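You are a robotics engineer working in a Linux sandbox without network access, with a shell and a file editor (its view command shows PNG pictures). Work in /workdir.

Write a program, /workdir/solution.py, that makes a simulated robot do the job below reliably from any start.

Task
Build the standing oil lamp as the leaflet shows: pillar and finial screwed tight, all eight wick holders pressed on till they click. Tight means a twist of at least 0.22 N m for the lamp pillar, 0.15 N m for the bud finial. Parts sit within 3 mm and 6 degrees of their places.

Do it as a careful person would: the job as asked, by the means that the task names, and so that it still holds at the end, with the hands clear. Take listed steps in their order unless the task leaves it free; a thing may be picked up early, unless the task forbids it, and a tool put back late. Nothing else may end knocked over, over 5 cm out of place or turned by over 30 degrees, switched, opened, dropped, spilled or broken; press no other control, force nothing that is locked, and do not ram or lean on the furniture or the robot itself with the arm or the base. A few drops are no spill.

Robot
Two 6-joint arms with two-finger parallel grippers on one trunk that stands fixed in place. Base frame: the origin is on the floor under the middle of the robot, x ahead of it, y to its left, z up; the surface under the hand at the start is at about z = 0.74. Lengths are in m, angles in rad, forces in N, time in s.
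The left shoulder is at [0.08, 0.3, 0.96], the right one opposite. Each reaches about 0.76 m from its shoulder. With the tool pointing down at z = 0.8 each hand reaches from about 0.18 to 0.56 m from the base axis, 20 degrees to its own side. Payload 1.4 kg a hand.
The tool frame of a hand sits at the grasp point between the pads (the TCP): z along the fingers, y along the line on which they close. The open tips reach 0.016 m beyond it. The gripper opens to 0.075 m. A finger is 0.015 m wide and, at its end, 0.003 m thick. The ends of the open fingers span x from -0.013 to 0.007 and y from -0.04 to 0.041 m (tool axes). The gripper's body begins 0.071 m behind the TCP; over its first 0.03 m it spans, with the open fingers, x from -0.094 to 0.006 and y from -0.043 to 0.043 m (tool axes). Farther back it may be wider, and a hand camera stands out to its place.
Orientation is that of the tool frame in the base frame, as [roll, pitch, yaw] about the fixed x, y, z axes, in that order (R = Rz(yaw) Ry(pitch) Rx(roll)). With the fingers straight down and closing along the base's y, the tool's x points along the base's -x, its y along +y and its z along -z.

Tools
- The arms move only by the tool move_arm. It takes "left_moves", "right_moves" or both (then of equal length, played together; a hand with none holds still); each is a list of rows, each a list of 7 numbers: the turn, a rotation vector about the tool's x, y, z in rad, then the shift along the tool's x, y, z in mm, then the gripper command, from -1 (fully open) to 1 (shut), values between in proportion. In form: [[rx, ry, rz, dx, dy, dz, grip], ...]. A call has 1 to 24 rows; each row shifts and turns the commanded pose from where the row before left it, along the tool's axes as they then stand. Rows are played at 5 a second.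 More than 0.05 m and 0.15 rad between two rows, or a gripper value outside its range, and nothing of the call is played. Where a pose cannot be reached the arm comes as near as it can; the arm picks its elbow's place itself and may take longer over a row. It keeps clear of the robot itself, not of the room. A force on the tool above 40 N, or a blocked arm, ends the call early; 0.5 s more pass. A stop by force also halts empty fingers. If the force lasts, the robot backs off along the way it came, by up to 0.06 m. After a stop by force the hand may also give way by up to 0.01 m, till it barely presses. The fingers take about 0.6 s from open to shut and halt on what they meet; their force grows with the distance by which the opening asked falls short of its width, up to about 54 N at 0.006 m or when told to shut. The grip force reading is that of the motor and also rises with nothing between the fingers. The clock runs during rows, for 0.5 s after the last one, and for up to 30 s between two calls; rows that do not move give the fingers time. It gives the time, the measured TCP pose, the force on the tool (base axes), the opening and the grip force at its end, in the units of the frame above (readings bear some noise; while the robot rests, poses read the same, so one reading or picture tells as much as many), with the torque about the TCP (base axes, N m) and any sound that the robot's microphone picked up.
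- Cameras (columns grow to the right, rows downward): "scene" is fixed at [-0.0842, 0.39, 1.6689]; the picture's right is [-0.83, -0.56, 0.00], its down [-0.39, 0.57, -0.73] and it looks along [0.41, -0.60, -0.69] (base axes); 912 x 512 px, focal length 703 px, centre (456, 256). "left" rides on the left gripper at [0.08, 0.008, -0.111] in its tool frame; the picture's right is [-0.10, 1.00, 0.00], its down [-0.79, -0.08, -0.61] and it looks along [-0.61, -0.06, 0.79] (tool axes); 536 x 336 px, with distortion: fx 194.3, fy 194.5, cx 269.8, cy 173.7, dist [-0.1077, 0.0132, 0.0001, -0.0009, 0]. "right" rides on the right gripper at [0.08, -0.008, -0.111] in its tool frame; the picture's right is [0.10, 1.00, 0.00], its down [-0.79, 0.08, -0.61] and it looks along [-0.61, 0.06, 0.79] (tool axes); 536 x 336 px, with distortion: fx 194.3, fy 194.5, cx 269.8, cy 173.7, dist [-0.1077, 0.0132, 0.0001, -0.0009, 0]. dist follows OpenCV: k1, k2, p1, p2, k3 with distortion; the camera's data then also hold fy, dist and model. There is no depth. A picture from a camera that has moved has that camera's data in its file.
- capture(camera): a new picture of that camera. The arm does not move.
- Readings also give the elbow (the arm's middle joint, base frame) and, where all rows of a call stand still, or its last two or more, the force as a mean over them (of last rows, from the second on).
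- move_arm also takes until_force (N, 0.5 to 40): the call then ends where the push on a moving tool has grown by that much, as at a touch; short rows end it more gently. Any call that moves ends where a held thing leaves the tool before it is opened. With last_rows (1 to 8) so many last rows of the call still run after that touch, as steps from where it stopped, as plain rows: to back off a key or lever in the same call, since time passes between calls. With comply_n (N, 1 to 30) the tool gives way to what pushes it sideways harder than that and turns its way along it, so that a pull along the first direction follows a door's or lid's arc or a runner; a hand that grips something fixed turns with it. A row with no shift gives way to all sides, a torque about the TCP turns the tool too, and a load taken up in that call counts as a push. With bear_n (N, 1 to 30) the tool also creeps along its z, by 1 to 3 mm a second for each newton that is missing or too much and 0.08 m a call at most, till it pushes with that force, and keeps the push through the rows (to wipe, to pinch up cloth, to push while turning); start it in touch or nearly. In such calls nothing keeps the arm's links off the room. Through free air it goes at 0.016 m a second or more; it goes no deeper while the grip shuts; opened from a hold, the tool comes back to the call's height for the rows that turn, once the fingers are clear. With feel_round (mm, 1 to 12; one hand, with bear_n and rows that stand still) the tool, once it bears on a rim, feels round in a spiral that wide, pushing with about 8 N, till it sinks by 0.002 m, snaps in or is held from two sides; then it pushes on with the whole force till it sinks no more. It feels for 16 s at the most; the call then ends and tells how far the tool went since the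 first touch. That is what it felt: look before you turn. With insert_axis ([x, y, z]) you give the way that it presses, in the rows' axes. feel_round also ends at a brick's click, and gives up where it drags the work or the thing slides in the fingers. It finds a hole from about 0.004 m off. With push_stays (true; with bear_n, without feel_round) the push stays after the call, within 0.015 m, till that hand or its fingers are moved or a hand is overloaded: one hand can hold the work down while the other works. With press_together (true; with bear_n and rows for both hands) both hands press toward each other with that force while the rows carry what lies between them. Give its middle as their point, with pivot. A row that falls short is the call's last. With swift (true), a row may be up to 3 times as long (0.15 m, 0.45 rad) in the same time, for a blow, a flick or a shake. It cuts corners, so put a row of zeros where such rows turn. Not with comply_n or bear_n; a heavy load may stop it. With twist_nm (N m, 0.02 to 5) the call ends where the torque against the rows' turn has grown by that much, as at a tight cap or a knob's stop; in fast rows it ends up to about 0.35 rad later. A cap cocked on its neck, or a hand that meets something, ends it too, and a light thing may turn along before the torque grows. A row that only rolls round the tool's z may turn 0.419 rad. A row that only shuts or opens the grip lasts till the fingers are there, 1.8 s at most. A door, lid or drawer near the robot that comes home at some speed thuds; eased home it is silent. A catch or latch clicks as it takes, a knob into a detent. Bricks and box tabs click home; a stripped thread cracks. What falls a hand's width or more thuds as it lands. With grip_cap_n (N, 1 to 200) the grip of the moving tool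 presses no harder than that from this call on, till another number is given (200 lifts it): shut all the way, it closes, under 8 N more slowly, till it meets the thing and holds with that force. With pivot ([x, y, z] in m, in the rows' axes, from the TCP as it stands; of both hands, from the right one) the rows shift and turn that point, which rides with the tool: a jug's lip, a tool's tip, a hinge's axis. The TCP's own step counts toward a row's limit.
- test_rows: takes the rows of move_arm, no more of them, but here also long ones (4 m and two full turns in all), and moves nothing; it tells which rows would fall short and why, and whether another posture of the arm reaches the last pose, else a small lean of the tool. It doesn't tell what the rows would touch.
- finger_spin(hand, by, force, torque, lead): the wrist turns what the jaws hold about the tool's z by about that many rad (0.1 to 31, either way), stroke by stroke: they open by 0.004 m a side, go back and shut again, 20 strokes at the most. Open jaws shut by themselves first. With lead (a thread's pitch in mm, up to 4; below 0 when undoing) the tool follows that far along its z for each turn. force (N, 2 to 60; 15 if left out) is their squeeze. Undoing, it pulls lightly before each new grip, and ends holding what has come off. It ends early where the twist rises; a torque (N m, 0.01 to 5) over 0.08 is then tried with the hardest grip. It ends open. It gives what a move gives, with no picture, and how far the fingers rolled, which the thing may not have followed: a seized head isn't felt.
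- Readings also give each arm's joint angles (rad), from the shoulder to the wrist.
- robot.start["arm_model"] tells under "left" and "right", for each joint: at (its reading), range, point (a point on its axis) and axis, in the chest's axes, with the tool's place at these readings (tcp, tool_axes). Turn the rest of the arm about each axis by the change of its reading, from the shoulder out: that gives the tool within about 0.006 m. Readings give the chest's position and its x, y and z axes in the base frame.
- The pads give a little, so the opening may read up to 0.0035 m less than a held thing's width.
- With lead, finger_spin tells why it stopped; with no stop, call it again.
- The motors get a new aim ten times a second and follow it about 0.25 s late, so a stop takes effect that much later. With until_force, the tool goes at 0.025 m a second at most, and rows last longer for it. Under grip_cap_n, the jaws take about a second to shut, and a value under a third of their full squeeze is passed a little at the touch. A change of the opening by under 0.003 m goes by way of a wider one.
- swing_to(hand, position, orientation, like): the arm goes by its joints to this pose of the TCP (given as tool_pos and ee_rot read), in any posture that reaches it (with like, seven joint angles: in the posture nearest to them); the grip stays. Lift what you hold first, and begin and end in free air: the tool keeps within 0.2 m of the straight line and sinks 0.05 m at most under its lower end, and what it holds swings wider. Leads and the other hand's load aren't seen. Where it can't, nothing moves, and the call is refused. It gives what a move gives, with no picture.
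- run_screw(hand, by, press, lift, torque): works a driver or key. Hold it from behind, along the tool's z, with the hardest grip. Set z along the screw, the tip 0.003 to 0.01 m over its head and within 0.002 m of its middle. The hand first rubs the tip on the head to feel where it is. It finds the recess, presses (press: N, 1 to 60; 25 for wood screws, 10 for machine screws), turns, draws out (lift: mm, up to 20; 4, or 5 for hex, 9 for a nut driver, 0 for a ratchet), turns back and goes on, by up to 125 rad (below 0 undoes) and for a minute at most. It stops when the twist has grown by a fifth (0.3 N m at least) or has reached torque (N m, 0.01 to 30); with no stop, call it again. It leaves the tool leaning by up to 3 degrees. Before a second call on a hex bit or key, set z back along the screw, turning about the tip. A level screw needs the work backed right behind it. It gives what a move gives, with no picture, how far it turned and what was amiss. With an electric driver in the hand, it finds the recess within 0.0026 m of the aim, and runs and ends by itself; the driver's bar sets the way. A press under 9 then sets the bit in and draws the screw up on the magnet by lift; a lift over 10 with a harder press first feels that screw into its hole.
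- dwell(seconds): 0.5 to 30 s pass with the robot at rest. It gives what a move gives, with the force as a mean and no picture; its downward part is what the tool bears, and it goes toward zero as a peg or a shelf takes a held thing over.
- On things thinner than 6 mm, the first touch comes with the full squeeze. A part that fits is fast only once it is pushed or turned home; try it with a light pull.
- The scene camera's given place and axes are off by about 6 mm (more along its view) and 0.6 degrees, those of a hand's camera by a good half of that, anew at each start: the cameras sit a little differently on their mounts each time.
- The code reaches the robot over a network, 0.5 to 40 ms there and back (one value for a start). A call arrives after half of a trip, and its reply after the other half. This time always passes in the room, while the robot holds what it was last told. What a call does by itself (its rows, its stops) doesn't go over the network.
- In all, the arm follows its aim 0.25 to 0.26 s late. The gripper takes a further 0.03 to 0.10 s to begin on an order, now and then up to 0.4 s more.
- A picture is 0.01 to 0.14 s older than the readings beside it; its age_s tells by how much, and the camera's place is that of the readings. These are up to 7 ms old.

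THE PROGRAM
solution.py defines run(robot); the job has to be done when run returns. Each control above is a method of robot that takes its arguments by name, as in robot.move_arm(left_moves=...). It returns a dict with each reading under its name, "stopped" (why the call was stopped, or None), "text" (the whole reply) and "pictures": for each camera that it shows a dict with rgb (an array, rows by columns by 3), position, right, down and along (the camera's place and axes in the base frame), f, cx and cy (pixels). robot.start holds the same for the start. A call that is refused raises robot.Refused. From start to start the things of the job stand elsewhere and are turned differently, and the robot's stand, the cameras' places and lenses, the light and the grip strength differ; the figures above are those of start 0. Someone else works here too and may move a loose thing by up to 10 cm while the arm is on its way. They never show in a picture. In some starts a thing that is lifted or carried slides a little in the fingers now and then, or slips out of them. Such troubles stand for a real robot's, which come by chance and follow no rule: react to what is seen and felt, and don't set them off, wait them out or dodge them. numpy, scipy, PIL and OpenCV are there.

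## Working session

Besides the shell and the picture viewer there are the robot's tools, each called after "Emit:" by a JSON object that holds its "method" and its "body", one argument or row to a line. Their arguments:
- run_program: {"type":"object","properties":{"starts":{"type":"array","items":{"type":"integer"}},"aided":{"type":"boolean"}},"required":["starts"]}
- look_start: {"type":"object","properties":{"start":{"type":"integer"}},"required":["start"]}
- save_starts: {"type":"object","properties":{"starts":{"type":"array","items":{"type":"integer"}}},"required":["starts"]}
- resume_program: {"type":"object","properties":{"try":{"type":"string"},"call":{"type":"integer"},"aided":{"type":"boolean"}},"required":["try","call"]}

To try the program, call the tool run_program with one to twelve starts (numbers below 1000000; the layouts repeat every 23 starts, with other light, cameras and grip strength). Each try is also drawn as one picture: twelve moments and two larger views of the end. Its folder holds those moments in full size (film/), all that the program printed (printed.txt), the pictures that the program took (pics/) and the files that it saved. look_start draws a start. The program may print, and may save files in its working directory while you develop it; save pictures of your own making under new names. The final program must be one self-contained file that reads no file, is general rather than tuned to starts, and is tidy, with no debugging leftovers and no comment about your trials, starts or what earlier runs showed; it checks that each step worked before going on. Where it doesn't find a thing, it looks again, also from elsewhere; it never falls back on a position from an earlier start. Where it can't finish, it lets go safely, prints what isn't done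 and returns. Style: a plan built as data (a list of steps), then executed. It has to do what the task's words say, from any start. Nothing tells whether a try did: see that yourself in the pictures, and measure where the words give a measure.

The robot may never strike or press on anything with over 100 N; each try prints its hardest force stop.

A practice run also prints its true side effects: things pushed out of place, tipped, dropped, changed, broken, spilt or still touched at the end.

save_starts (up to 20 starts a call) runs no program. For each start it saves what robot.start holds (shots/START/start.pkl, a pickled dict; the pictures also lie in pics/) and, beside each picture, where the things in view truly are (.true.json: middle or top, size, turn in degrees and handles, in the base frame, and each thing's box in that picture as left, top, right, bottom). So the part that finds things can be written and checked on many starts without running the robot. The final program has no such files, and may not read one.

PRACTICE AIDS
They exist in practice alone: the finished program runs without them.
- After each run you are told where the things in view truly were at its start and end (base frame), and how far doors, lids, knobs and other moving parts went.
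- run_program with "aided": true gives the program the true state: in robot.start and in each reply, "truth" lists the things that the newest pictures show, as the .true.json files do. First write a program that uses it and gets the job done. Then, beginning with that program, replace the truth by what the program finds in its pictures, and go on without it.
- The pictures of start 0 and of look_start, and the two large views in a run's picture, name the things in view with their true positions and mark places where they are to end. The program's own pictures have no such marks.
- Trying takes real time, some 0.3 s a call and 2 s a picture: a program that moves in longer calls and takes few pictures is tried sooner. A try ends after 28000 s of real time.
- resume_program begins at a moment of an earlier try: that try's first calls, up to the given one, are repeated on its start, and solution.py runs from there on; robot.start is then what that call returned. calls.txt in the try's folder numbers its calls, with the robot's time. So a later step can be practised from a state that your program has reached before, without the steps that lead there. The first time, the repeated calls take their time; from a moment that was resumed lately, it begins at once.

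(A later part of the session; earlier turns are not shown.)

```bash
cd /workdir; cat src/i_build.py
```

```text
from h_scene import *


# ---------------------------------------------------------------- taking parts up and putting them down

HOVER, PICK_ROOM, RELEASE_ROOM = 0.03, 0.01, 0.007


class Move:
    """The best way for a hand to take a thing to a place, given the costs of the grasps here and there."""

    def __init__(self, hand, thing, grasps, here, there, place, turn_cost=0.0, final=False):
        spins = np.arange(len(Grasps.SPINS))
        total = here[:, :, None] + there[:, None] + (turn_cost + 0.0 * spins)[spins - spins[:, None]]
        kind, first, last = np.unravel_index(total.argmin(), total.shape)
        self.hand, self.thing, self.cost, self.final = hand, thing, total.min(), final
        self.opening, self.width = grasps.width + PICK_ROOM, grasps.widths[kind]
        self.grasp = turns(2, Grasps.SPINS[first]) @ grasps.kinds[kind]
        turn = turns(2, Grasps.SPINS[last]) @ grasps.leans[kind] @ turns(2, -Grasps.SPINS[first])
        self.end = None if place is None else place @ turn


class Goal:
    """A place on the lamp, with the costs of the grasps there for each hand that reaches it."""

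    def __init__(self, grasps, place, costs, turn_cost):
        self.grasps, self.place, self.costs, self.turn_cost = grasps, place, costs, turn_cost

    def move(self, hand, thing, here):
        return Move(hand, thing, self.grasps, here, self.costs[hand], self.place, self.turn_cost, final=True)


class Handling(Scene):
    """Picking and placing on the table."""

    def pick_costs(self, hand, thing, grasps, frame=None, least=MM):
        """How awkward each grasp is for taking up a thing. Grasps like those that have failed cost more."""
        frame = thing.frame if frame is None else frame
        space, tools = self.space(hand, grasps.width + PICK_ROOM, [thing]), grasps.tools(frame)
        cost = space.cost(tools, (0, HOVER), apply(frame, thing.shape.cloud), least) + grasps.cost[:, None]
        for failure in hand.failures:
            cost += 5 * np.exp(-np.sum(((tools - failure) / (0.6, 0.6, 0.6, 0.03)) ** 2, (-2, -1)))
        return cost + 2 * behind_trunk((raised(tools, HOVER) @ hand.model.mount)[..., :3, 3], frame[:3, 3])

    def free_spots(self, thing, hands):
        """Places on the table with room round them for a thing, the handiest for some hands first."""
        spots = np.column_stack(grid(np.arange(0.24, 0.6, 0.02), np.arange(-0.6, 0.61, 0.02), [TABLE_Z]))
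        room = np.min([self.bench.open_top(spots), -inset(self.bench.board, Bench.BOARD, spots) + 0.02]
                      + [length((spots - other.position)[:, :2]) - other.shape.radius for other in self.others(thing)], 0)
        room -= thing.shape.radius
        reach = np.max([abs(length((spots - hand.model.base)[:, :2]) - 0.36) for hand in hands], 0)
        cost, found = reach - 1.5 * np.minimum(room, 0.08) + 0.05 * length(spots - thing.position), []
        for k in np.argsort(cost):
            if room[k] > 0.02 and all(length(spots[k] - other) > 0.05 for other in found):
                found.append(spots[k])
        return [pose(spot) for spot in found[:10]]

    def relays(self, hand, thing, grasps, here, goal):
        """Moves that stand a thing on a free spot, from which it can go on to a goal."""
        space = self.space(hand, grasps.width + RELEASE_ROOM, [thing])
        for spot in self.free_spots(thing, [hand, *goal.costs]) if np.isfinite(here.min()) else ():
            there = space.cost(grasps.tools(spot, True), (0, HOVER)) + grasps.lean_cost[:, None]
            move = Move(hand, thing, grasps, here, there + 2, spot)
            if np.isfinite(move.cost):
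                move.cost += min(goal.move(then, thing, self.pick_costs(then, thing, goal.grasps, spot)).cost
                                 for then in goal.costs)
            yield move
            if move.cost < here.min() + 8:
                break

    def next_move(self, things, hands, goal):
        """The easiest move for one of some things: to the goal, to a free spot, or just out of a tight spot."""
        grasps = {thing: Grasps(thing.shape, thing.upright) for thing in things}
        picks = [(hand, thing, self.pick_costs(hand, thing, grasps[thing])) for hand in hands for thing in things]
        moves = [goal.move(hand, thing, here) for hand, thing, here in picks if thing.upright and hand in goal.costs]
        if not any(move.cost < 8 for move in moves):
            for hand, thing, here in sorted(picks, key=lambda pick: pick[2].min())[:3]:
                moves += self.relays(hand, thing, grasps[thing], here, goal)
        if not any(move.cost < 16 for move in moves):
            for hand, thing, _ in picks:
                here = self.pick_costs(hand, thing, grasps[thing], least=-4 * MM)
                moves.append(Move(hand, thing, grasps[thing], here, np.full(here.shape, 14.0), None))
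        return min(moves, key=lambda move: (move.cost, length(move.thing.position - move.hand.model.base)))

    def grip(self, hand, tool, width):
        """Go down to a pose from just above it, and shut the fingers on something of this width."""
        hand.settle(raised(tool, 0.8 * HOVER), 1.5 * MM)
        height = hand.lower(tool, 0.0, spots=[-2 * MM])
        if hand.resting and height > 3.5 * MM:
            raise Trouble("the fingers met something")
        if not hand.resting and length(hand.miss(tool)[3:]) > 1.5 * MM:
            hand.settle(tool, 1.5 * MM)
        hand.shut(width)

    def pick(self, move):
        """Take up a thing. The grasp counts as a failure till the thing is lifted."""
        hand, thing = move.hand, move.thing
        hand.failures.append(thing.frame @ move.grasp)
        hand.open_to(move.opening)
        self.travel(hand, raised(thing.frame @ move.grasp, HOVER))
        view = self.look(hand)
        least = 0.15 if thing.shape is PILLAR else 0.28
        if not behind_trunk(view.eye, thing.position) and self.fit_loose(thing, [view], np.full(3, 0.7 * MM)) < least:
            raise Trouble(f"the {thing.shape.name} is not where it was")
        tool = thing.frame @ move.grasp
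        self.grip(hand, tool, move.width)
        off = inverse(hand.tool) @ tool
        thing.in_hand = pose(off[:3, 3] * (1, 0, 1), rot(rotvec(off) * (0, 1, 0))) @ inverse(move.grasp)
        thing.rest = shifted(thing.frame, -self.bench.floor(thing.middle))
        self.loose.remove(thing)
        hand.load, self.surveyed = thing, False
        hand.go(raised(tool, HOVER))
        self.fit_held(hand, self.look(hand))
        hand.failures.pop()

    def approach(self, hand, frame):
        """Bring the held part as near to a pose as there is free air, where a slide in the fingers does no harm."""
        self.travel(hand, self.space(hand).way_out(frame @ inverse(hand.load.in_hand))[-1])

    def release(self, hand):
        hand.relax()
        hand.open_to(hand.gap + MM + RELEASE_ROOM)

    def put_down(self, hand, end):
        thing = hand.load
        self.approach(hand, raised(end, HOVER))
        self.fit_held(hand, self.look(hand))
        tool = end @ inverse(thing.in_hand)
        self.travel(hand, raised(tool, HOVER))
        hand.settle(raised(tool, 0.8 * HOVER), 2 * MM)
        height = hand.lower(tool, 6 * MM, spots=[0.0], beyond=0.01)
        frame = hand.tool @ thing.in_hand
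        self.release(hand)
        if frame[2, 2] > 0.8:
            frame = pose(self.bench.floor(frame[:3, 3]), rot(UP * heading(frame[:, 0])))
        thing.frame = frame
        self.loose.append(thing)
        hand.go(raised(hand.tool, HOVER))
        if height > 6 * MM:
            raise Trouble(f"the {thing.shape.name} came down on something")

    def set_aside(self, hand):
        """Put the held part down on a free spot, as it stood or lay before, so that it is easy to take up again."""
        thing = hand.load
        grasps = Grasps(thing.shape, thing.rest[2, 2] > 0.9)
        ends = np.vstack([spot @ turns(2, Grasps.SPINS) @ thing.rest for spot in self.free_spots(thing, [hand])])
        costs = self.space(hand, hand.gap + RELEASE_ROOM).cost(ends @ inverse(thing.in_hand), (4 * MM, HOVER))
        self.put_down(hand, min(ends[np.argsort(costs)[:8]], key=lambda end: np.min(
            self.pick_costs(hand, thing, grasps, end) + grasps.lean_cost[:, None])))

    def choose(self, shape, goal):
        """The next move for a part of this shape, after a close look at that part."""
        things = [thing for thing in self.loose if thing.shape is shape]
        if not things:
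            raise Trouble(f"no {shape.name} is to be seen")
        for tolerance in (4, 8, 100):
            rough = self.next_move(things, self.hands, goal)
            self.inspect(rough.hand, rough.thing)
            move = self.next_move([rough.thing], [rough.hand], goal)
            if move.cost < rough.cost + tolerance:
                return move
        raise Trouble(f"the {shape.name} cannot be grasped")

    def fetch(self, shape, goal):
        """Take up a part of this shape so that it can go to a goal, by way of a free spot if need be."""
        for _ in range(4):
            move = self.choose(shape, goal)
            self.pick(move)
            if move.final:
                return move
            if move.end is None:
                self.set_aside(move.hand)
            else:
                self.put_down(move.hand, move.end)
        raise Trouble(f"the {shape.name} cannot be brought within reach")


# ---------------------------------------------------------------- building the lamp

def runs(space, tools, cost):
    """For each grasp, through how many further spins it can be turned clockwise."""
    q = space.model.postures(tools)[0]
    step = (cost < 6) & np.roll(cost < 6, 1, 1) & (abs(q - np.roll(q, 1, 1)).max(-1) < 35 * DEG)
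    return np.cumprod([np.roll(step, k, 1) for k in range(15)], 0).sum(0)


def interpolate(place, places, rows):
    return np.array([np.interp(place, places, column) for column in np.transpose(rows)])


class Builder(Handling):
    """The steps of the plan."""

    PITCH, OVER_TIP = 1.25 * MM, 0.014
    # away from the arm's base, where the joints' friction takes up most of the way, and across
    RUBS = np.array([(0, 2, 0), (0, -4, 0), (-5, 1, 0), (-2, 2, 0), (7, -1, 0), (3, -2, 0), (0, 0, 0)]) * MM

    def goal(self, shape, place, lift, turn_cost=0.0, turning=False):
        """Rate the grasps for bringing a part down by a lift to a place on the lamp, in sight of the hand's camera."""
        grasps, costs, above = Grasps(shape), {}, place[:3, 3] + lift * UP
        tools, screen = grasps.tools(place), np.vstack([part.points for part in self.lamp])
        for hand in self.hands:
            space, cost = self.space(hand, grasps.width + RELEASE_ROOM), np.full(tools.shape[:2], np.inf)
            cost[grasps.firm] = space.cost(tools[grasps.firm], (0, lift / 2, lift))
            cost += (np.maximum(grasps.tilts[:, None] - 38 * DEG, 0) / (8 * DEG)) ** 2
            if turning:
                cost += 1.5 * np.maximum(6 - runs(space, tools, cost), 0)
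            eyes = (raised(tools, lift) @ hand.model.mount)[..., None, :3, 3]
            cost += 2 * np.any(segment_distance(screen[screen[:, 2] > above[2]], above, eyes) < 0.009, -1)
            if np.isfinite(cost.min()):
                costs[hand] = cost
        return Goal(grasps, place, costs, turn_cost)

    def join(self, part, frame):
        part.frame, part.in_hand = frame, None
        self.lamp.append(part)
        self.unused.remove(part.shape)

    def look_at_lamp(self, hand):
        view = self.look(hand)
        view.held = self.fit_held(hand, view) if hand.load else 0.0
        if self.fit_lamp([view], held=[hand.load] if hand.load else []) < 0.2:
            raise Trouble("the lamp is not where it was")
        hand.offset = view.offset
        view.tool, view.camera = view.offset @ view.tool, view.offset @ view.camera
        return view

    def find_foot(self):
        self.survey()
        foot = next((thing for thing in self.loose if thing.shape is FOOT), None)
        if not foot:
            raise Trouble("the foot is not to be seen")
        self.inspect(self.nearest(foot.position), foot)
        self.loose.remove(foot)
        self.join(foot, pose(self.bench.floor(foot.position)))

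    def seat(self, height, yaw):
        return pose(self.lamp[0].position + height * UP, rot(UP * yaw))

    def pecks(self, hand, place, rim, rubs=(), first_aside=0.0):
        """Lower the held part over a rod or pin, again and again, each time where its hole is then likeliest to be.

        place is a function, since the part's place may shift with each look at the lamp; the tip of the rod is rim
        above it. Each time the tool's pose for that place is given out, with the height at which the hand ended.
        """
        part, offsets = hand.load, grid_of(8 * MM, 0.5 * MM)
        belief = np.exp(-0.5 * length(offsets / (3 * MM, 1.2 * MM, 1)) ** 2) + 0.03 * np.exp(-length(offsets) / (4 * MM))
        catches = length(offsets - offsets[:, None]) < 1.3 * MM
        self.approach(hand, raised(place(), rim + self.OVER_TIP))
        self.look_at_lamp(hand)
        self.travel(hand, raised(place() @ inverse(part.in_hand), rim + self.OVER_TIP))
        first = view = self.look_at_lamp(hand)
        axes = rot(UP * heading(part.position - view.eye))
        for k in range(10):
            if k % 3 == 1 or (k and part.shape is HOLDER):
                view = self.look_at_lamp(hand)
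            if view.held < first.held - 0.25 and part.shape is not HOLDER:
                raise Trouble(f"the {part.shape.name} has turned in the fingers")
            aim = place() @ inverse(part.in_hand)
            aside = first_aside * aim[:3, 1] * (k == 0)
            tool = shifted(aim, axes @ offsets[np.argmax(catches @ belief)] + aside)
            hand.settle(raised(tool, rim + 0.01))
            height, tried = hand.lower(tool, rim + 3 * MM, spots=[rim, 0.0], beyond=6 * MM), [hand.tool]
            for rub in rubs if height > rim - 8 * MM and not aside.any() else ():
                hand.press(6, rot(UP * heading(part.position - hand.model.base)) @ rub)
                tried.append(hand.tool)
                if hand.above(tool) < height - 2.5 * MM:
                    tool = shifted(tool, hand.miss(tool)[3:] * (-1, -1, 0))
                    height = hand.lower(tool, np.inf, spots=[0.0], beyond=6 * MM)
                    break
            yield tool, height
            spots = (np.array(tried) - aim)[:, :3, 3] @ axes * (1, 1, 0)
            belief[length(offsets - spots[:, None]).min(0) < 1.3 * MM] *= 0.15
            hand.go(raised(tool, max(height, rim) + self.OVER_TIP))
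        raise Trouble(f"the {part.shape.name} does not go on")

    def bring(self, shape, height, turning=False):
        """Take up a part for the rod. Returns the hand, a function for the part's place, and the rod's tip above it."""
        rod = self.part(PILLAR if PILLAR not in self.unused else FOOT)
        rim = rod.position[2] + rod.shape.height - TABLE_Z - height
        aligned = shape is THREE_DISH
        turn_cost = np.where(np.arange(len(Grasps.SPINS)) % 2 * aligned, np.inf, 0.0)
        reference = self.part(FIVE_DISH if aligned else FOOT)
        goal = self.goal(shape, self.seat(height, reference.yaw), rim + self.OVER_TIP, turn_cost, turning)
        if not goal.costs:
            raise Trouble("no hand reaches the lamp")
        move = self.fetch(shape, goal)
        yaw = heading(move.end[:, 0]) - reference.yaw
        return move.hand, lambda: self.seat(height, yaw + reference.yaw), rim

    def slide_on(self, shape, height):
        """Slide a part down the rod till it rests on the one below."""
        if shape not in self.unused:
            return
        hand, place, rim = self.bring(shape, height)
        for tool, ended in self.pecks(hand, place, rim, self.RUBS):
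            for force in (8, 12):
                if 5 * MM < ended < rim - 8 * MM:
                    hand.press(force)
                    ended = hand.lower(tool, np.inf, spots=[0.0], beyond=6 * MM)
            if ended < 5 * MM:
                return self.leave_on(hand, place())

    def start_thread(self, shape, height):
        """Set a part on the rod's thread, at this height, and turn it a little way in."""
        hand, place, rim = self.bring(shape, height, turning=True)
        touches = [-np.inf]
        for tool, _ in self.pecks(hand, place, rim, self.RUBS, first_aside=7 * MM):
            touches.append(hand.read[2, 3])
            if touches[-1] < max(touches) - 2.3 * MM:
                break
        part, tool = hand.load, raised(hand.tool, -1.5 * MM)
        axis = (tool @ part.in_hand)[:3, 3]
        arc = np.array([turn_about(axis, -UP * angle) @ tool for angle in np.arange(1, 13) * 7.5 * DEG])
        free = self.space(hand, hand.gap).room_at(arc) > 2 * MM
        hand.go(*arc[:np.cumprod(free).sum()])
        self.leave_on(hand, place())

    def leave_on(self, hand, frame):
        """Let go of the held part on the lamp, back off, and see that it sits there."""
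        part = hand.load
        self.release(hand)
        self.join(part, frame)
        self.doubted = part
        self.check_seat(hand, part)
        self.doubted = None

    def check_seat(self, hand, part):
        def sits(views):
            seen = Thing(part.shape, part.frame)
            share = fit([seen], views, (0, 0, 0), (0, 0, 3 * MM), self.others(part))
            return share > UNSEEN + 0.01 and abs(seen.position[2] - part.position[2]) < 2.5 * MM

        hand.go(*self.space(hand).way_out(hand.tool)[1:])
        if not sits([self.look_at_lamp(hand)]):
            views = self.examine(hand, part.middle, part.shape.radius)
            self.fit_lamp(views)
            if not sits(views):
                raise Trouble(f"the {part.shape.name} is not seen in its place")

    def press_holder(self, shape, number):
        """Press a holder on a free pin of a dish, the furthest that a hand can serve."""
        dish = self.part(shape)
        for _ in range(4):
            taken = [part.position for part in self.on_dish(dish)]
            if len(taken) > number:
                return
            pins = [pin for pin in shape.pins if length(apply(dish.frame, pin) - taken).min() > 0.01]
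            base = self.nearest(dish.position).model.base
            pins.sort(key=lambda pin: -length(apply(dish.frame, pin) - base))
            for pin in pins:
                goal = self.goal(HOLDER, pose(apply(dish.frame, pin)), 0.01 + self.OVER_TIP)
                if any(cost.min() < 5 for cost in goal.costs.values()):
                    return self.press_on(self.fetch(HOLDER, goal), dish, pin)
            away = wrap(heading(base - dish.position) - heading(apply(dish.frame, pins[-1]) - dish.position))
            self.turn_dish(dish, np.sign(away) * 48 * DEG)
        raise Trouble("no hand reaches the pin")

    def press_on(self, move, dish, pin):
        hand = move.hand

        def place():
            return pose(apply(dish.frame, pin), move.end[:3, :3])

        for _ in self.pecks(hand, place, 6 * MM):
            for force in (9, 12, 15):
                hand.press(force)
                if hand.clicked:
                    return self.leave_on(hand, place())

    def turn_dish(self, dish, angle):
        """Turn a dish on the rod by one of its holders."""
        grasps, group, found = Grasps(HOLDER), self.on_dish(dish), []
        turn = turn_about(dish.position, UP * angle)
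        for hand in self.hands:
            space = self.space(hand, grasps.width + PICK_ROOM, group)
            for holder in group[1:]:
                tools = grasps.tools(holder.frame)
                cost = self.pick_costs(hand, holder, grasps) + space.cost(turn @ tools, (0, HOVER))
                cost[~grasps.firm] = np.inf
                found.append((cost.min(), hand, holder, inverse(holder.frame) @ tools.reshape(-1, 4, 4)[cost.argmin()]))
        cost, hand, holder, grasp = min(found, key=lambda entry: entry[0], default=(np.inf,) * 4)
        if not np.isfinite(cost):
            raise Trouble(f"the {dish.shape.name} cannot be turned")
        goal = dish.yaw + angle
        hand.open_to(grasps.width + PICK_ROOM)
        self.travel(hand, raised(holder.frame @ grasp, HOVER))
        self.look_at_lamp(hand)
        self.grip(hand, holder.frame @ grasp, grasps.width)
        angle, tool = wrap(goal - dish.yaw), hand.tool
        arc = [turn_about(dish.position, UP * part) for part in np.linspace(0, angle, int(abs(angle) / 0.1) + 2)[1:]]
        hand.go(*(turn @ tool for turn in arc))
        for part in group:
            part.frame = arc[-1] @ part.frame
        self.release(hand)
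        hand.go(raised(hand.tool, HOVER))
        self.look_at_lamp(hand)

    def beak_offset(self):
        """How far the upper dish must turn to have a beak over one of the lower dish."""
        upper, lower = self.part(THREE_DISH), self.part(FIVE_DISH)
        middle = (upper.position + lower.position) / 2
        self.fit_lamp(self.examine(self.nearest(middle), middle, FIVE_DISH.radius))
        return wrap(lower.yaw - upper.yaw, 24 * DEG)

    def align_dishes(self):
        for _ in range(5):
            offset = self.beak_offset()
            if abs(offset) < 2.5 * DEG:
                return
            self.turn_dish(self.part(THREE_DISH), offset)
        raise Trouble("the beaks are not in line")

    def stroke(self, part, grip, height):
        """The hand, the grasp and the angle of the best stroke for screwing a part down to a height."""
        grasps, found = Grasps(part.shape, grip=grip), []
        tools = grasps.tools(pose(part.position))[grasps.firm]
        for hand in self.hands:
            space = self.space(hand, grasps.width + RELEASE_ROOM, [part])
            cost = space.cost(tools, (TABLE_Z + height - part.position[2], 3 * MM), part.points)
            count = runs(space, tools, cost)
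            for kind, spin in np.argwhere(count > 0):
                for steps in range(1, count[kind, spin] + 1):
                    worst = cost[kind, spin - np.arange(steps + 1)].max()
                    found.append((worst + 0.6 * grasps.cost[kind] + 20 / steps, hand, tools[kind, spin], steps))
        if not found:
            raise Trouble(f"the {part.shape.name} cannot be turned")
        _, hand, tool, steps = min(found, key=lambda entry: entry[0])
        return hand, shifted(tool, -part.position), steps * Grasps.SPINS[1]

    def screw_on(self, shape, height, thread, grip, torque):
        """Screw a part on, stroke by stroke, till the twist exceeds that of an empty stroke by the torque."""
        if shape in self.unused:
            self.start_thread(shape, height + thread)
        part = self.part(shape)
        hand, grasp, span = self.stroke(part, grip, height)
        angles, leads, idle = np.arange(0, span + DEG, 12 * DEG), [], []

        def tool(angle):
            return shifted(turns(2, -angle) @ grasp, part.position)

        def swing(*stops):
            hand.go(*map(tool, stops), leads=[interpolate(angle, angles, leads) for angle in stops])

        hand.open_to(grip[1] + RELEASE_ROOM)
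        self.travel(hand, tool(0))
        self.look_at_lamp(hand)
        hand.settle(tool(0))
        for angle in angles:
            hand.go(tool(angle))
            hand.learn(tool(angle))
            leads.append(hand.lead.copy())
            idle.append(hand.twist)
        angle, idle, twists = span, ndimage.median_filter(idle, 5), [0.0]
        for _ in range(int(8 * 2 * np.pi / span)):
            swing(*np.linspace(angle, 0, int(angle / 0.14) + 2)[1:])
            self.look_at_lamp(hand)
            hand.settle(tool(0), MM)
            leads[:] = np.array(leads) + np.outer(np.exp(-angles / 0.5), hand.lead - leads[0])
            hand.shut(grip[1])
            angle, snug, twists = 0.0, min(twists[-2:]) > 0.6 * torque, [0.0, 0.0]
            while angle < span - DEG and min(twists[-2:]) < torque:
                loose = part.position[2] - TABLE_Z - height > 0.6 * self.PITCH
                step = min((4 if snug or twists[-1] > 0.5 * torque else 48 if loose else 16) * DEG, span - angle)
                part.frame = raised(part.frame, -min(self.PITCH * step / (2 * np.pi), part.position[2] - TABLE_Z - height))
                swing(*np.linspace(angle, angle + step, int(step / 0.14) + 2)[1:])
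                angle += step
                twists.append(hand.twist - np.interp(angle, angles, idle))
            self.release(hand)
            if min(twists[-2:]) >= torque:
                part.frame = self.seat(height, part.yaw)
                return self.check_seat(hand, part)
        raise Trouble(f"the {shape.name} does not come tight")

    def park_hands(self):
        for hand in self.hands:
            self.park(hand)

    def let_go(self):
        """Put whatever is held on the table, and take the hands out of the way."""
        for hand in self.hands:
            if hand.load:
                bottom = (hand.tool @ hand.load.in_hand)[:3, 3]
                tops = [part.points[:, 2].max() for part in self.lamp if length((part.position - bottom)[:2]) < 0.01]
                if max(tops, default=0.0) > bottom[2]:
                    hand.go(raised(hand.tool, max(tops) - bottom[2] + self.OVER_TIP))
                self.set_aside(hand)
            elif hand.grip > 0:
                hand.open_to(hand.gap + PICK_ROOM)
        self.park_hands()


# ---------------------------------------------------------------- the plan

MARGIN, ATTEMPTS = 1.5, 5
PLAN = [
    ("find the foot", Builder.find_foot),
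    ("slide the drip plate on", Builder.slide_on, DRIP_PLATE, 0.032),
    ("slide the knop on", Builder.slide_on, KNOP, 0.056),
    ("slide the ribbed ring on", Builder.slide_on, RING, 0.086),
    ("screw the pillar tight", Builder.screw_on, PILLAR, 0.104, 5 * MM, (0.0386, 0.0344), 0.22 * MARGIN),
    ("slide the five-beaked dish on", Builder.slide_on, FIVE_DISH, 0.144),
    *[(f"press holder {k} on the five-beaked dish", Builder.press_holder, FIVE_DISH, k) for k in range(1, 6)],
    ("slide the baluster on", Builder.slide_on, BALUSTER, 0.168),
    ("slide the three-beaked dish on", Builder.slide_on, THREE_DISH, 0.2),
    *[(f"press holder {k} on the three-beaked dish", Builder.press_holder, THREE_DISH, k) for k in range(1, 4)],
    ("bring the beaks in line", Builder.align_dishes),
    ("screw the finial tight", Builder.screw_on, FINIAL, 0.222, 6 * MM, (0.024, 0.026), 0.15 * MARGIN),
    ("take the hands away", Builder.park_hands),
]


def carry_out(builder, name, action, *arguments):
    """Do one step. After trouble, clear the hands and look at everything afresh before the next attempt."""
    for attempt in range(ATTEMPTS):
        try:
            if attempt:
                builder.let_go()
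                builder.survey()
            action(builder, *arguments)
            return True
        except Exception as trouble:
            print(f"Trouble in the step '{name}': {trouble}")
    return False


def run(robot):
    builder = Builder(robot)
    for number, step in enumerate(PLAN):
        if not carry_out(builder, *step):
            try:
                builder.let_go()
            except Exception as trouble:
                print(f"The hands could not be cleared: {trouble}")
            print("Not done:", "; ".join(name for name, *_ in PLAN[number:]))
            return
    print("The lamp is built.")
```

```bash
cd /workdir; cat src/h_scene.py src/g_plan.py
```

```text
from g_plan import *


# ---------------------------------------------------------------- keeping track of the work

class Scene:
    """The hands, the bench and the parts, as last seen."""

    PARKED = np.array([-50, -25, 115, 70, 90, 0]) * DEG
    # bearing toward the other arm, reach, height, yaw and tilt of the tool
    TOUR = np.array([(-10, 0.22, 0.98, 50, 5), (-45, 0.24, 0.99, 20, 22), (-35, 0.26, 0.93, -35, 8),
                     (-15, 0.29, 1.02, 0, 30), (0, 0.29, 0.93, -55, 12), (15, 0.22, 0.99, -20, 18),
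                     (25, 0.32, 0.95, 40, 25), (50, 0.33, 0.98, 0, 32), (42, 0.30, 1.0, -45, 20),
                     (30, 0.30, 0.93, 0, -8)])

    def __init__(self, robot):
        self.hands = [Hand(robot, side) for side in ("right", "left")]
        self.map, self.bench, self.tours, self.surveyed = TableMap(), None, 0, False
        self.lamp, self.loose, self.strays, self.doubted = [], [], [], None
        self.unused = [*SHAPES, *[HOLDER] * 7]

    def others(self, *without):
        return [thing for thing in self.lamp + self.loose + self.strays if thing not in without]

    def nearest(self, point):
        return min(self.hands, key=lambda hand: length(point - hand.model.base))

    def space(self, hand, gap=None, without=()):
        """The room that a hand has while the other one is parked: as it is, or empty and open by a gap."""
        other = self.hands[self.hands[0] is hand].model
        tool, skeleton = other.tools(self.PARKED)
        limbs = np.linspace(np.vstack([other.base - 0.08 * UP, skeleton[:-1]]), skeleton, 8).reshape(-1, 1, 3)
        clouds = [apply(tool, hand_corners(Hand.OPEN)), (limbs + grid_of(0.04, 0.04)).reshape(-1, 3)]
        clouds += [thing.points for thing in self.others(*without)] + ([self.bench.points] if self.bench else [])
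        return Space(hand.model, np.vstack(clouds), gap or hand.gap, None if gap else hand.load)

    def travel(self, hand, tool):
        self.park(self.hands[self.hands[0] is hand])
        hand.travel(self.space(hand), tool)

    def park(self, hand):
        if abs(hand.q - self.PARKED).max() > 8 * DEG:
            hand.travel(self.space(hand), hand.model.tools(self.PARKED)[0])

    def look(self, hand):
        view = hand.picture()
        if self.bench:
            self.map.register(view)
            hand.slack, hand.offset = view.slack, np.eye(4)
        if hand.load:
            hand.load.frame = view.tool @ hand.load.in_hand
        return view

    def tour(self):
        """Views of the whole table, each time from somewhat different places."""
        views, change = [], (0, 1, -1)[self.tours % 3] * np.array([8, 0.03, -0.02, 10, 4])
        bearing, reach, height, yaw, tilt = (self.TOUR + change).T
        self.tours += 1
        for hand in self.hands:
            model = hand.model
            places = model.base * (1, 1, 0) + apply_each(turns(2, model.mirror * bearing * DEG),
                                                         np.c_[reach, 0 * reach, height][:, None])[:, 0]
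            tools = shifted(tool_turns(model.mirror * (bearing + yaw) * DEG, tilt * DEG), places)
            for tool in tools[self.space(hand, Hand.OPEN).room_at(tools) > Space.FREE]:
                self.travel(hand, tool)
                hand.open_to(Hand.OPEN)
                views.append(self.look(hand))
            self.park(hand)
            views.append(self.look(hand))
        return views

    def survey(self):
        """Find the lamp and all parts that are not yet on it. A doubted part of the lamp may be among them."""
        for hand in self.hands:
            self.park(hand)
        for attempt in range(3):
            views = self.tour()
            if not self.bench:
                if self.map.calibrate(views) < 300:
                    continue
                self.bench = Bench(views)
            for end in apply(self.bench.board, [(0, -0.07, 0), (0, 0.07, 0)]) if attempt else ():
                views += self.examine(self.nearest(end), end, 0.04)
            finder = Finder(self.bench, views)
            if self.lamp:
                self.follow_lamp(finder)
            self.loose, self.strays = finder.find(self.unused + [part.shape for part in self.lamp if part is self.doubted])
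            if len(self.loose) > len(self.unused):
                self.lamp.remove(self.doubted)
                self.unused.append(self.doubted.shape)
            if len(self.loose) == len(self.unused):
                break
        if not self.bench:
            raise Trouble("the table cannot be made out")
        self.doubted, self.surveyed = None, True

    def follow_lamp(self, finder):
        chosen = finder.best_views(self.lamp[0].middle)
        for reach in (0.1, 0.03, 0.008):
            shifts = grid_of(reach, reach / 5)
            gain = sum(finder.score(part.shape, part.frame, chosen, shifts)[0] for part in self.lamp)
            for part in self.lamp:
                part.frame = shifted(part.frame, shifts[gain.argmax()])
        self.fit_lamp([finder.views[k] for k in chosen[:4]], 5 * MM)
        for part in self.lamp:
            finder.explain(part)

    def viewpoints(self, hand, point, radius):
        """Two poses from which a place is seen well, from directions far apart."""
        spin, tilt, distance = grid(np.arange(-90, 91, 15), np.arange(-15, 56, 10), (0.06, 0.1, 0.15, 0.21))
        tools = tool_turns(heading(point - hand.model.base) + spin * DEG, tilt * DEG)
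        ahead = np.c_[np.full(len(spin), 0.012 + 0.55 * radius), 0 * spin, distance + 0.3 * radius]
        tools = shifted(tools, point - apply_each(tools, ahead[:, None])[:, 0])
        space = self.space(hand)
        free = hand.model.postures(tools)[1] > 6 * DEG
        free[free] = space.room_at(tools[free]) > Space.FREE + 0.002
        tools = tools[free]
        if not len(tools):
            raise Trouble("no place to look from")
        eyes = (tools @ hand.model.mount)[:, :3, 3]
        blockers = thin(space.points[length(space.points - point) > radius + 0.012], 0.01)
        cost = length(eyes - point) + 0.2 * (segment_distance(blockers, point, eyes[:, None]).min(1) < 0.012)
        cost += 0.5 * behind_trunk(eyes, point - (radius, 0, 0.01))
        ways = unit(eyes - point)
        apart = np.minimum(np.arccos(np.clip(ways @ ways.T, -1, 1)), 45 * DEG)
        q = hand.model.postures(tools)[0]
        effort = length(q - q[:, None]) + 0.3 * length(q - hand.q)[:, None]
        pair = np.unravel_index(np.argmin(cost + cost[:, None] - 0.25 * apart + 0.03 * effort), apart.shape)
        return tools[list(pair)]

    def examine(self, hand, point, radius):
        views = []
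        for tool in self.viewpoints(hand, point, radius):
            self.travel(hand, tool)
            views.append(self.look(hand))
        return views

    def inspect(self, hand, thing):
        """Look closely at a loose thing and, unless all has just been surveyed, at what stands round it."""
        views = self.examine(hand, thing.middle, thing.shape.radius)
        share = self.fit_loose(thing, views, (5 * MM, 5 * MM, 0.3 * MM), search=True)
        finder = Finder(self.bench, views)
        if share < (UNSEEN if finder.shows(thing) > 0.4 else 0.6):
            raise Trouble(f"the {thing.shape.name} is not where it was")
        if self.surveyed:
            return
        if any(finder.shows(other) < -0.5 for other in self.others() if length(other.position - thing.position) < 0.15):
            raise Trouble("things are not where they were")
        for other in self.others():
            finder.explain(other)
        for radius, point in finder.spots():
            if radius > 5 * MM and length(point - thing.position) < 0.12 and finder.filled(point + 0.009 * UP):
                raise Trouble("something stands where nothing stood")

    def fit_loose(self, thing, views, shift, search=False):
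        beaks = thing.shape.beaks
        angles = range(0, 360 // beaks, 8) if beaks else [0] if thing.upright else (0, -10, 10)
        starts = spins(thing, angles if search else [0])
        return fit([thing], views, 0.1 * UP * (beaks > 0 or not thing.upright), shift, self.others(thing), starts,
                   6 if search else 4)

    def fit_held(self, hand, view):
        """Refit a held part. The picture does not tell how far off it is; if it has slid, it did so up or down."""
        thing, across = hand.load, view.tool[:3, 1]
        thing.frame = view.tool @ thing.in_hand
        before, ray = thing.middle, unit(thing.middle - view.eye)
        flat = np.eye(3) - np.outer(ray, ray)
        turn = np.column_stack([0.3 * across, 0.15 * np.cross(across, UP), 3 * (thing.shape.beaks > 0) * thing.frame[:3, 2]]) * DEG
        slides = np.r_[0, 4 * MM, -np.arange(4 * MM, max(thing.shape.height - thing.shape.grip_height, 0.013), 4 * MM)]
        large = max(2 * thing.shape.radius, thing.shape.height) > 0.08
        lead, starts = 0.04 if large else 0.12, [pose(UP * slide) for slide in slides]
        share = fit([thing], [view], turn, 0.3 * MM * flat, self.lamp, starts, 5, lead)
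        moved = flat @ (thing.middle - before)
        slide = moved[2] / flat[2, 2]
        slide -= np.clip(slide, *np.array([-1.3, 1.3]) * MM / np.sqrt(flat[2, 2]))
        thing.frame = shifted(thing.frame, before + moved + slide * ray[2] * ray - thing.middle)
        if thing.shape is not HOLDER:
            swung = Thing(thing.shape, thing.frame)
            starts = [turn_about(apply(view.tool, 0.009 * UP), across * angle * DEG) for angle in (0, -7, 7, -14, 14)]
            better = fit([swung], [view], turn * (12, 1, 1), 0.3 * MM * flat, self.lamp, starts, 5)
            if better > share + lead:
                thing.frame, share = swung.frame, better
        thing.in_hand = inverse(view.tool) @ thing.frame
        return share

    def part(self, shape):
        return next(part for part in self.lamp if part.shape is shape)

    def on_dish(self, dish):
        """A dish on the lamp with the holders on it."""
        return [dish] + [part for part in self.lamp if part.shape is HOLDER
                         and abs(part.position[2] - dish.position[2]) < 0.01]

    def fit_lamp(self, views, doubt=2 * MM, held=()):
        """Refit the lamp's place and the turn of its dishes, and fit each view to the lamp in return."""
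        others = [*self.loose, *held]
        share = fit(self.lamp, views, (0, 0, 0), (doubt, doubt, 0), others, reach=5)
        self.fit_dishes(views, others)
        for view in views:
            seen = [Thing(part.shape, part.frame) for part in self.lamp]
            fit(seen, [view], (0.15 * DEG, 0.15 * DEG, 0), np.full(3, 0.3 * MM), others, reach=3)
            view.offset = self.lamp[0].frame @ inverse(seen[0].frame)
        return share

    def fit_dishes(self, views, others):
        for dish in (part for part in self.lamp if part.shape.beaks):
            group, yaw = self.on_dish(dish), dish.yaw
            seen = [Thing(part.shape, part.frame) for part in group]
            fit(seen, views, 0.1 * UP, np.full(3, MM), others + [part for part in self.lamp if part not in group],
                spins(dish, sorted(range(-15, 16, 3), key=abs)))
            for part in group:
                part.frame = turn_about(dish.position, UP * (seen[0].yaw - yaw)) @ part.frame
from f_find import *
from scipy.sparse.csgraph import dijkstra


# ---------------------------------------------------------------- choosing grasps and ways

class Space:
    """What one arm can do among given obstacles, with a given opening and load."""

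    FREE = 0.02

    def __init__(self, model, points, gap, load=None):
        self.model, self.points, self.gap, self.load = model, points, gap, load

    def room(self, q):
        room = np.where(self.model.margin(q) > DEG, own_clearance(self.model, q, self.gap), -1.0)
        free = room > -0.01
        room[free] = np.minimum(room[free], clearance(self.model, q[free], self.gap, self.points, self.load))
        return room

    def room_at(self, tools):
        q, margin = self.model.postures(tools)
        return np.where(margin > DEG, self.room(q), -1.0)

    def cost(self, tools, lifts, close=np.zeros((0, 3)), least=MM):
        """How awkward tool poses are, with the lifts from them; inf where they cannot be done.

        The hand keeps at least least from the obstacles. The points in close are known better and need less room.
        An arm that is nearly straight moves by jerks; one that reaches far across comes close to the other arm.
        """
        flat = tools.reshape(-1, 4, 4)
        postures = [self.model.postures(raised(flat, lift)) for lift in lifts]
        margin = np.min([margin for _, margin in postures], 0)
        cost = np.where(margin > 1.5 * DEG, 3 * np.exp(-np.maximum(margin, 0) / (6 * DEG)), np.inf)
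        bearing, _, elbow = postures[0][0].T[:3]
        cost += 12 * np.exp((self.model.ELBOW_BEND - elbow) / (8 * DEG)) + (np.maximum(bearing / DEG - 62, 0) / 6) ** 2
        checks = [(lambda q: own_clearance(self.model, q, self.gap), 2 * MM, 2 * MM, 2 * MM),
                  (lambda q: clearance(self.model, q, self.gap, close), 0.3 * MM, 0.3 * MM, 1.5 * MM),
                  (lambda q: clearance(self.model, q, self.gap, self.points), least, MM, 4 * MM)]
        for check, needed, tight, scale in checks:
            room = np.full(len(flat), np.inf)
            for q, _ in postures:
                alive = np.isfinite(cost) & (room > needed)
                room[alive] = np.minimum(room[alive], check(q[alive]))
            cost += np.where(room > needed, 4 * np.exp((tight - np.maximum(room, needed)) / scale), np.inf)
        return cost.reshape(tools.shape[:-2])

    def way_out(self, tool):
        """Poses on a way from this one into free air, in a few straight legs."""
        way, distances = [tool], np.arange(0, 0.16, 0.008)
        while len(way) < 4 and self.room_at(way[-1][None])[0] < self.FREE:
            tool, ends = way[-1], []
            back, inward = -tool[:3, 2], unit((self.model.base - tool[:3, 3]) * (1, 1, 0))
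            for direction in (UP + back, UP, back, UP + inward, 0.3 * UP + inward, UP - inward):
                for swing in (0, 3, 7):
                    line = np.array([shifted(turn_about(tool[:3, 3], np.cross(UP, inward) * swing * distance) @ tool,
                                             unit(direction) * distance) for distance in distances])
                    room = self.room_at(line)
                    worst = np.minimum.accumulate(np.minimum(room, 0.005))
                    strain = 0.012 * np.exp(-np.maximum(self.model.postures(line)[1], 0) / (6 * DEG))
                    worth = np.minimum(room, self.FREE + 0.002) + 6 * (worst - worst[0]) - strain
                    worth -= (0.04 + 0.01 * swing) * distances
                    ends.append((worth.max(), worth.argmax(), line[worth.argmax()]))
                    if worth.max() > self.FREE - 0.003:
                        break
            _, steps, end = max(ends, key=lambda end: end[0])
            if not steps:
                break
            way.append(end)
        return way

    def line(self, first, last, step):
        """Postures between two, so that no corner of the hand goes further than a step."""
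        corners = apply_each(self.model.forward(np.linspace(first, last, 4))[0], hand_corners(self.gap))
        return np.linspace(first, last, int(length(np.diff(corners, axis=0)).sum(0).max() / step) + 2)

    def route(self, start, goal):
        """The postures at the corners of a free way, and the least room on it. None if there is no way."""
        tools = self.model.tools(np.linspace(start, goal, 5))[0]
        index, inward, up = grid(range(5), (-0.12, -0.05, 0, 0.05, 0.12, 0.2, 0.3), (0, 0.04, 0.09, 0.15, 0.24))
        shifts = unit((self.model.base - tools[index, :3, 3]) * (1, 1, 0)) * inward[:, None] + np.outer(up, UP)
        vias = self.model.within(self.model.postures(shifted(tools[index], shifts))[0], 4 * DEG)
        vias, ends = vias[self.model.margin(vias) > 3 * DEG], np.array([start, goal])
        room = self.room(np.vstack([ends, vias]))
        for wanted in (self.FREE - 0.003, 0.009, 0.004):
            usable = np.r_[True, True, room[2:] > wanted + 0.003]
            nodes, needs = np.vstack([ends, vias])[usable], np.minimum(room[usable] - 0.001, wanted)
            places = self.model.forward(nodes)[0][:, :3, 3]
            costs = length(places[:, None] - places) + 0.05 * length(nodes[:, None] - nodes) + 0.03
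            checked = {}
            while len(checked) < 400:
                total, before = dijkstra(costs, indices=0, return_predecessors=True)
                if not np.isfinite(total[1]):
                    break
                path = [1]
                while path[0]:
                    path.insert(0, before[path[0]])
                for a, b in zip(path, path[1:]):
                    if (a, b) not in checked:
                        checked[a, b] = self.room(self.line(nodes[a], nodes[b], 0.012)).min()
                    if checked[a, b] < min(needs[a], needs[b]):
                        costs[a, b] = costs[b, a] = np.inf
                        break
                else:
                    return nodes[path], [checked[edge] for edge in zip(path, path[1:])]
        return None


class Grasps:
    """The ways to hold a part: tool poses in its frame, by kind (rows) and by turn about its axis (columns)."""

    SPINS = np.arange(0, 360, 12) * DEG
    WICK_HEIGHT, WICK_WIDTH = 0.029, 0.005

    def __init__(self, shape, upright=True, grip=None):
        height, self.width = grip or (shape.grip_height, shape.grip_width)
        if upright:
            heights = (height, 0.09, 0.112) if shape is PILLAR and not grip else (height,)
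            higher = [*np.linspace(heights[-1], shape.grip_top, 3), *[self.WICK_HEIGHT] * (shape is HOLDER)]
            firm = grid(heights, np.arange(-25, 81 if grip or shape is PILLAR else 51, 5), [0.009], [0.0])
            stretched = grid(higher, np.arange(51, 63), [0.009], [0.0])
            cramped = grid([height + 0.001], np.arange(-20, 41, 10), [0.009], (-0.003, 0.003))
            level, tilt, depth, aside = np.hstack([firm, stretched, cramped])
            self.firm = np.arange(len(tilt)) < len(firm[0])
            self.cost = ((tilt - 20) / 40) ** 2 + 20 * (level - height) + 3 * ~self.firm + (level == self.WICK_HEIGHT)
        else:
            height, self.width = (0.021, 0.0236) if shape is PILLAR else (min(height, shape.height / 2), self.width)
            level, tilt, depth, aside = grid((height, height + 0.003), np.arange(-180, 180, 5), (0.009, 0.012, 0.0145), [0.0])
            self.firm, self.cost = np.zeros(len(tilt), bool), 200 * (depth - 0.009) + 2 * (level > height)
        self.widths = np.where((level == self.WICK_HEIGHT) & (shape is HOLDER), self.WICK_WIDTH, self.width)
        self.tilts, kinds = tilt * DEG, tool_turns(0 * tilt, tilt * DEG)
        self.kinds = shifted(kinds, np.c_[aside, 0 * aside, level] - kinds[:, :3, 2] * depth[:, None])
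        lean = (tilt - np.clip(tilt, -25, 45)) * DEG * (not upright)
        self.leans = shifted(turns(1, lean), np.outer(abs(np.sin(lean)) * shape.base_radius, UP))
        tips_at = np.arctan2(shape.base_radius, 0.4 * min(shape.height, 0.07))
        self.lean_cost = np.where(abs(lean) < 0.8 * tips_at, 5 * (lean / tips_at) ** 2, np.inf)

    def tools(self, frame, leaning=False):
        """Tool poses on a part at a pose. Leaning, a part that lay is set down on its rim as nearly upright as may be."""
        return frame @ turns(2, self.SPINS) @ (self.leans @ self.kinds if leaning else self.kinds)[:, None]
```

```bash
cd /workdir; ls runs | tail -12; cat dev/tracer.py; grep -n -i -B6 -A8 "left the tool" runs/040_start7/log.txt | cut -c1-220 | head -70
```

```text
037_start43
037_start9
038_start32
039_start32
040_start0
040_start15
040_start18
040_start19
040_start32
040_start36
040_start43
040_start7
"""Development wrapper: logs, checkpoints, overlays."""
import sys,pickle,time,os,io,traceback,functools
sys.path.insert(0,'/workdir/src')
import i_build as B
from i_build import *
import f_find,h_scene,d_hand
np.set_printoptions(precision=1,suppress=True,linewidth=200)
LOG=None; R=None; DEPTH=[0]; T0=time.time()
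def log(*a):
    if LOG: print('%4d %4.0f'%(R.n,time.time()-T0),' '*DEPTH[0]+' '.join(str(x) for x in a),file=LOG,flush=True)
def fmt(x):
    if isinstance(x,Thing): return '%s@%s/%.0f'%(x.shape.name[:6],np.round(x.position*1e3,1),x.yaw/DEG)
    if isinstance(x,Shape): return x.name[:6]
    if isinstance(x,Hand): return x.side[0].upper()
    if isinstance(x,Move): return 'Move(%s %s %s c%.1f tilt%.0f)'%('final' if x.final else 'brush' if x.end is None else 'relay',fmt(x.hand),fmt(x.thing),x.cost,np.arccos(-x.grasp[2,2])/DEG)
    if isinstance(x,np.ndarray) and x.shape==(4,4): return 'T%s/t%.0f'%(np.round(x[:3,3]*1e3,1),np.arccos(min(1,abs(x[2,2])))/DEG)
    if isinstance(x,(float,np.floating)): return '%.4g'%x
    if isinstance(x,View): return 'v%s'%getattr(x,'n','?')
    if isinstance(x,(list,tuple)): return '['+' '.join(fmt(y) for y in x[:4])+(' ..' if len(x)>4 else '')+']'
    if isinstance(x,np.ndarray): return str(np.round(x,3)) if x.size<5 else 'arr'
    if isinstance(x,(bool,int,str,type(None))): return str(x)
    return '.'
def wrap_(cls,name,before=True,extra=None):
    f=getattr(cls,name)
    @functools.wraps(f)
    def g(self,*a,**k):
        head='%s(%s)'%(name,' '.join(map(fmt,a)))
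        if before: log(head)
        DEPTH[0]+=1
        try: r=f(self,*a,**k)
        finally: DEPTH[0]-=1
        if extra or not before: log(head if not before else '/'+name,'->',fmt(r),extra(self,r,*a) if extra else '')
        return r
    setattr(cls,name,g)
class Robot:
    def __init__(s,r,n=0): s.r,s.start,s.n,s.truth,s.Refused=r,r.start,n,r.start.get('truth'),r.Refused; s.M=open('moves.txt','w')
    def __getattr__(s,k):
        f=getattr(s.r,k)
        def g(**a):
            s.n+=1; r=f(**a); s.truth=r.get('truth',s.truth)
            if k=='move_arm':
                side=next(iter(a))[:-6]
                print(s.n,side[0],len(a[side+'_moves']),np.array(r[side+'_tool_pos'])*1e3,'F',r[side+'_wrist_force'],'T',r[side+'_wrist_torque'],'g%.1f'%(1e3*r[side+'_finger_gap']),r['stopped'] or '',r.get('heard',''),file=s.M,flush=True)
                if r['stopped'] or r.get('heard'): log('!!',r['stopped'],r.get('heard'))
            return r
        return g
def overlay(view,things,name):
    im=cv2.resize(np.uint8(view.rgb[...,::-1]),None,fx=2,fy=2,interpolation=cv2.INTER_CUBIC)
    for t in things:
        if not view.inside(view.project(t.points)).any(): continue
        p=view.project(apply(t.frame,t.shape.outline(view,t.frame)[0]))
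        for u,v in np.int32(p*2+1): im[min(v,671),min(u,1071)]=(255,0,255) if t.in_hand is None else (0,0,255)
    cv2.imwrite(name,im,[cv2.IMWRITE_JPEG_QUALITY,88])
class P(pickle.Pickler):
    def persistent_id(s,o): return o.name if isinstance(o,Shape) else 'robot' if isinstance(o,Robot) else None
class U(pickle.Unpickler):
    def persistent_load(s,i): return R if i=='robot' else next(x for x in SHAPES if x.name==i)
def save(o,f):
    with open(f,'wb') as h: P(h).dump(o)
def load(f): return U(open(f,'rb')).load()
def small(v):
    w=View.__new__(View); w.__dict__={k:x for k,x in v.__dict__.items() if k not in('edges','hand')}; w.rgb=np.uint8(v.rgb); return w
def instrument():
    for n in 'survey inspect pick put_down fetch turn_dish let_go release start_thread follow_lamp'.split(): wrap_(Builder,n)
    for n in 'next_move stroke'.split(): wrap_(Builder,n,False)
    wrap_(Builder,'beak_offset',False,lambda s,r:'%.1f deg; truth %s'%(r/DEG,[(x['name'][:5],x['yaw']) for x in R.truth or [] if 'beaked' in x['name']]))
    wrap_(Builder,'check_seat'); wrap_(Builder,'approach')
    wrap_(Hand,'travel',False,lambda s,r,sp,t:'miss %s'%(s.miss(t)/np.repeat((DEG,MM),3)))
    wrap_(Hand,'settle',False,lambda s,r,t,*a:'miss %s'%(s.miss(t)/np.repeat((DEG,MM),3)))
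    wrap_(Hand,'lower',False,lambda s,r,t,*a:'miss %s F%s %s'%(s.miss(t)/np.repeat((DEG,MM),3),s.reply[s.side+'_wrist_force'],'CLICK' if s.clicked else ''))
    wrap_(Hand,'press',False,lambda s,r,*f:'%s F%s'%(np.array(s.reply[s.side+'_tool_pos'])*1e3,s.reply[s.side+'_wrist_force']))
    play=Hand.play; J=open('joints.txt','w')
    def play_(s,rows):
        try: play(s,rows)
        finally: print(R.n,len(rows),*np.round(np.r_[s.model.solve(s.aim)[0],s.drag,s.model.solve(s.command)[0]-s.q]/DEG,3),*np.round(s.lead[3:]*1e3,1),file=J,flush=True)
    Hand.play=play_
    wrap_(Hand,'shut',False,lambda s,r,w:'gap %.1f'%(s.gap*1e3))
    pic=Hand.picture
    def picture(s):
        v=pic(s); v.n=R.n; return v
    Hand.picture=picture
    wrap_(Builder,'look',False,lambda s,v,h:'slack%s'%(v.slack/DEG*10))
    F=f_find.fit
    def fit_(things,views,*a,**k):
        old=things[0].frame; m=things[0].middle; r=F(things,views,*a,**k)
        if len(things)==1 or things[0].shape.beaks or a[0][0]==0: log('fit',fmt(things[0]),len(things),fmt(views),'share %.2f'%r,'d',(things[0].middle-m)*1e3,'r',rotvec(things[0].frame@inverse(old))/DEG); return r
    h_scene.fit=B.fit=fit_
    def shot(name):
        f=getattr(Builder,name)
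        def g(s,*a,**k):
            pre=[(t.shape,t.frame,t.in_hand) for t in s.others()+[h.load for h in s.hands if h.load]]
            r=f(s,*a,**k); views=[x for x in a if isinstance(x,(View,list))][0]; views=views if isinstance(views,list) else [views]
            things=s.others()+[h.load for h in s.hands if h.load]
            for v in views:
                overlay(v,things,'ov/%d.jpg'%v.n); save((small(v),pre,[(t.shape,t.frame,t.in_hand) for t in things],R.truth),'ov/%d.pkl'%v.n)
            return r
        setattr(Builder,name,g)
    for n in('fit_loose','fit_held','fit_lamp'): shot(n)
    wrap_(Builder,'look_at_lamp',False,lambda s,v,h:'off %s'%((apply(v.offset,s.lamp[-1].middle)-s.lamp[-1].middle)*1e3))
def run(robot,resume=None,last=99,attempts=1):
    global LOG,R
    LOG=open('log.txt','w'); R=Robot(robot); os.makedirs('ov',exist_ok=True); instrument(); first=0
    if resume:
        first,R.n,b=load(resume)
        for h in b.hands: h.__dict__.setdefault('failures',[]); h.__dict__.setdefault('checks',0)
        b.__dict__.setdefault('surveyed',False)
    else: b=Builder(R)
    for k,(name,action,*args) in enumerate(PLAN[:last]):
        if k<first: continue
        if k: save((k,R.n,b),'ck%d.pkl'%k)
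        log('=====',k,name); save(R.truth,'truth%d.pkl'%k)
        for attempt in range(attempts):
            try:
                if attempt: b.let_go(); b.survey()
                getattr(b,action.__name__)(*args); break
            except Trouble as e:
                log('TROUBLE',e); print(k,name,'TROUBLE',e,'call',R.n); save((k,R.n,b),'fail.pkl')
            except Exception:
                log(traceback.format_exc()); print(traceback.format_exc()[-900:]); return
        else: return
    save((last,R.n,b),'ck%d.pkl'%min(last,len(PLAN))); save(R.truth,'truth_end.pkl'); print('done',R.n,'calls %.0f s, cpu %.0f'%(time.time()-T0,time.process_time()))
752-1154 2351   fit three-@[261.2 286.  738.6]/159 1 [v1154] share 0.63 d [ 0.4  1.  -1.3] r [0.  0.  1.3]
753-1155 2352   settle(T[260.5 290.4 785.9]/t30 0.0015) -> None miss [-0.  -0.1  0.2  0.  -0.7  1.1]
754-1162 2358   lower(T[260.5 290.4 761.9]/t30 0) -> 2.972e-05 miss [-0.1  0.   0.2  0.5  0.7 -0. ] F[-0.9, 0.7, 1.6] 
755-1163 2359   shut(0.0254) -> None gap 24.4
756-1164 2361 TROUBLE the three-beaked dish slipped out of the fingers
757-1164 2361 let_go()
758:1165 2362  !! stopped in row 1 (left hand): the held thing left the tool; the commanded pose is now the measured one None
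759:1166 2362 TROUBLE stopped in row 1 (left hand): the held thing left the tool; the commanded pose is now the measured one
760-1166 2362 let_go()
761-1169 2370  travel(. T[ 174.1  443.6 1014.4]/t18) -> None miss [ 0.4 -0.2  0.   1.9  1.6  3.5]
762-1169 2370 survey()
763-1170 2374  travel(. T[ 309.8 -308.8  960. ]/t9) -> None miss [ 0.2 -0.7  0.3  2.4 -0.1  2.1]
764-1173 2376  look(R) -> v1173 slack[ 0.6  0.1  0.3  0.7 -0.5 -0.7]
765-1174 2378  travel(. T[ 275.6 -462.6  970. ]/t26) -> None miss [-0.3 -0.8 -0.1  3.7 -0.8  3. ]
766-1176 2379  look(R) -> v1176 slack[0. 0. 0. 0. 0. 0.]
767-1177 2382  travel(. T[ 318.4 -431.8  910. ]/t12) -> None miss [-0.9 -0.8 -0.4  3.5 -3.   3. ]
```

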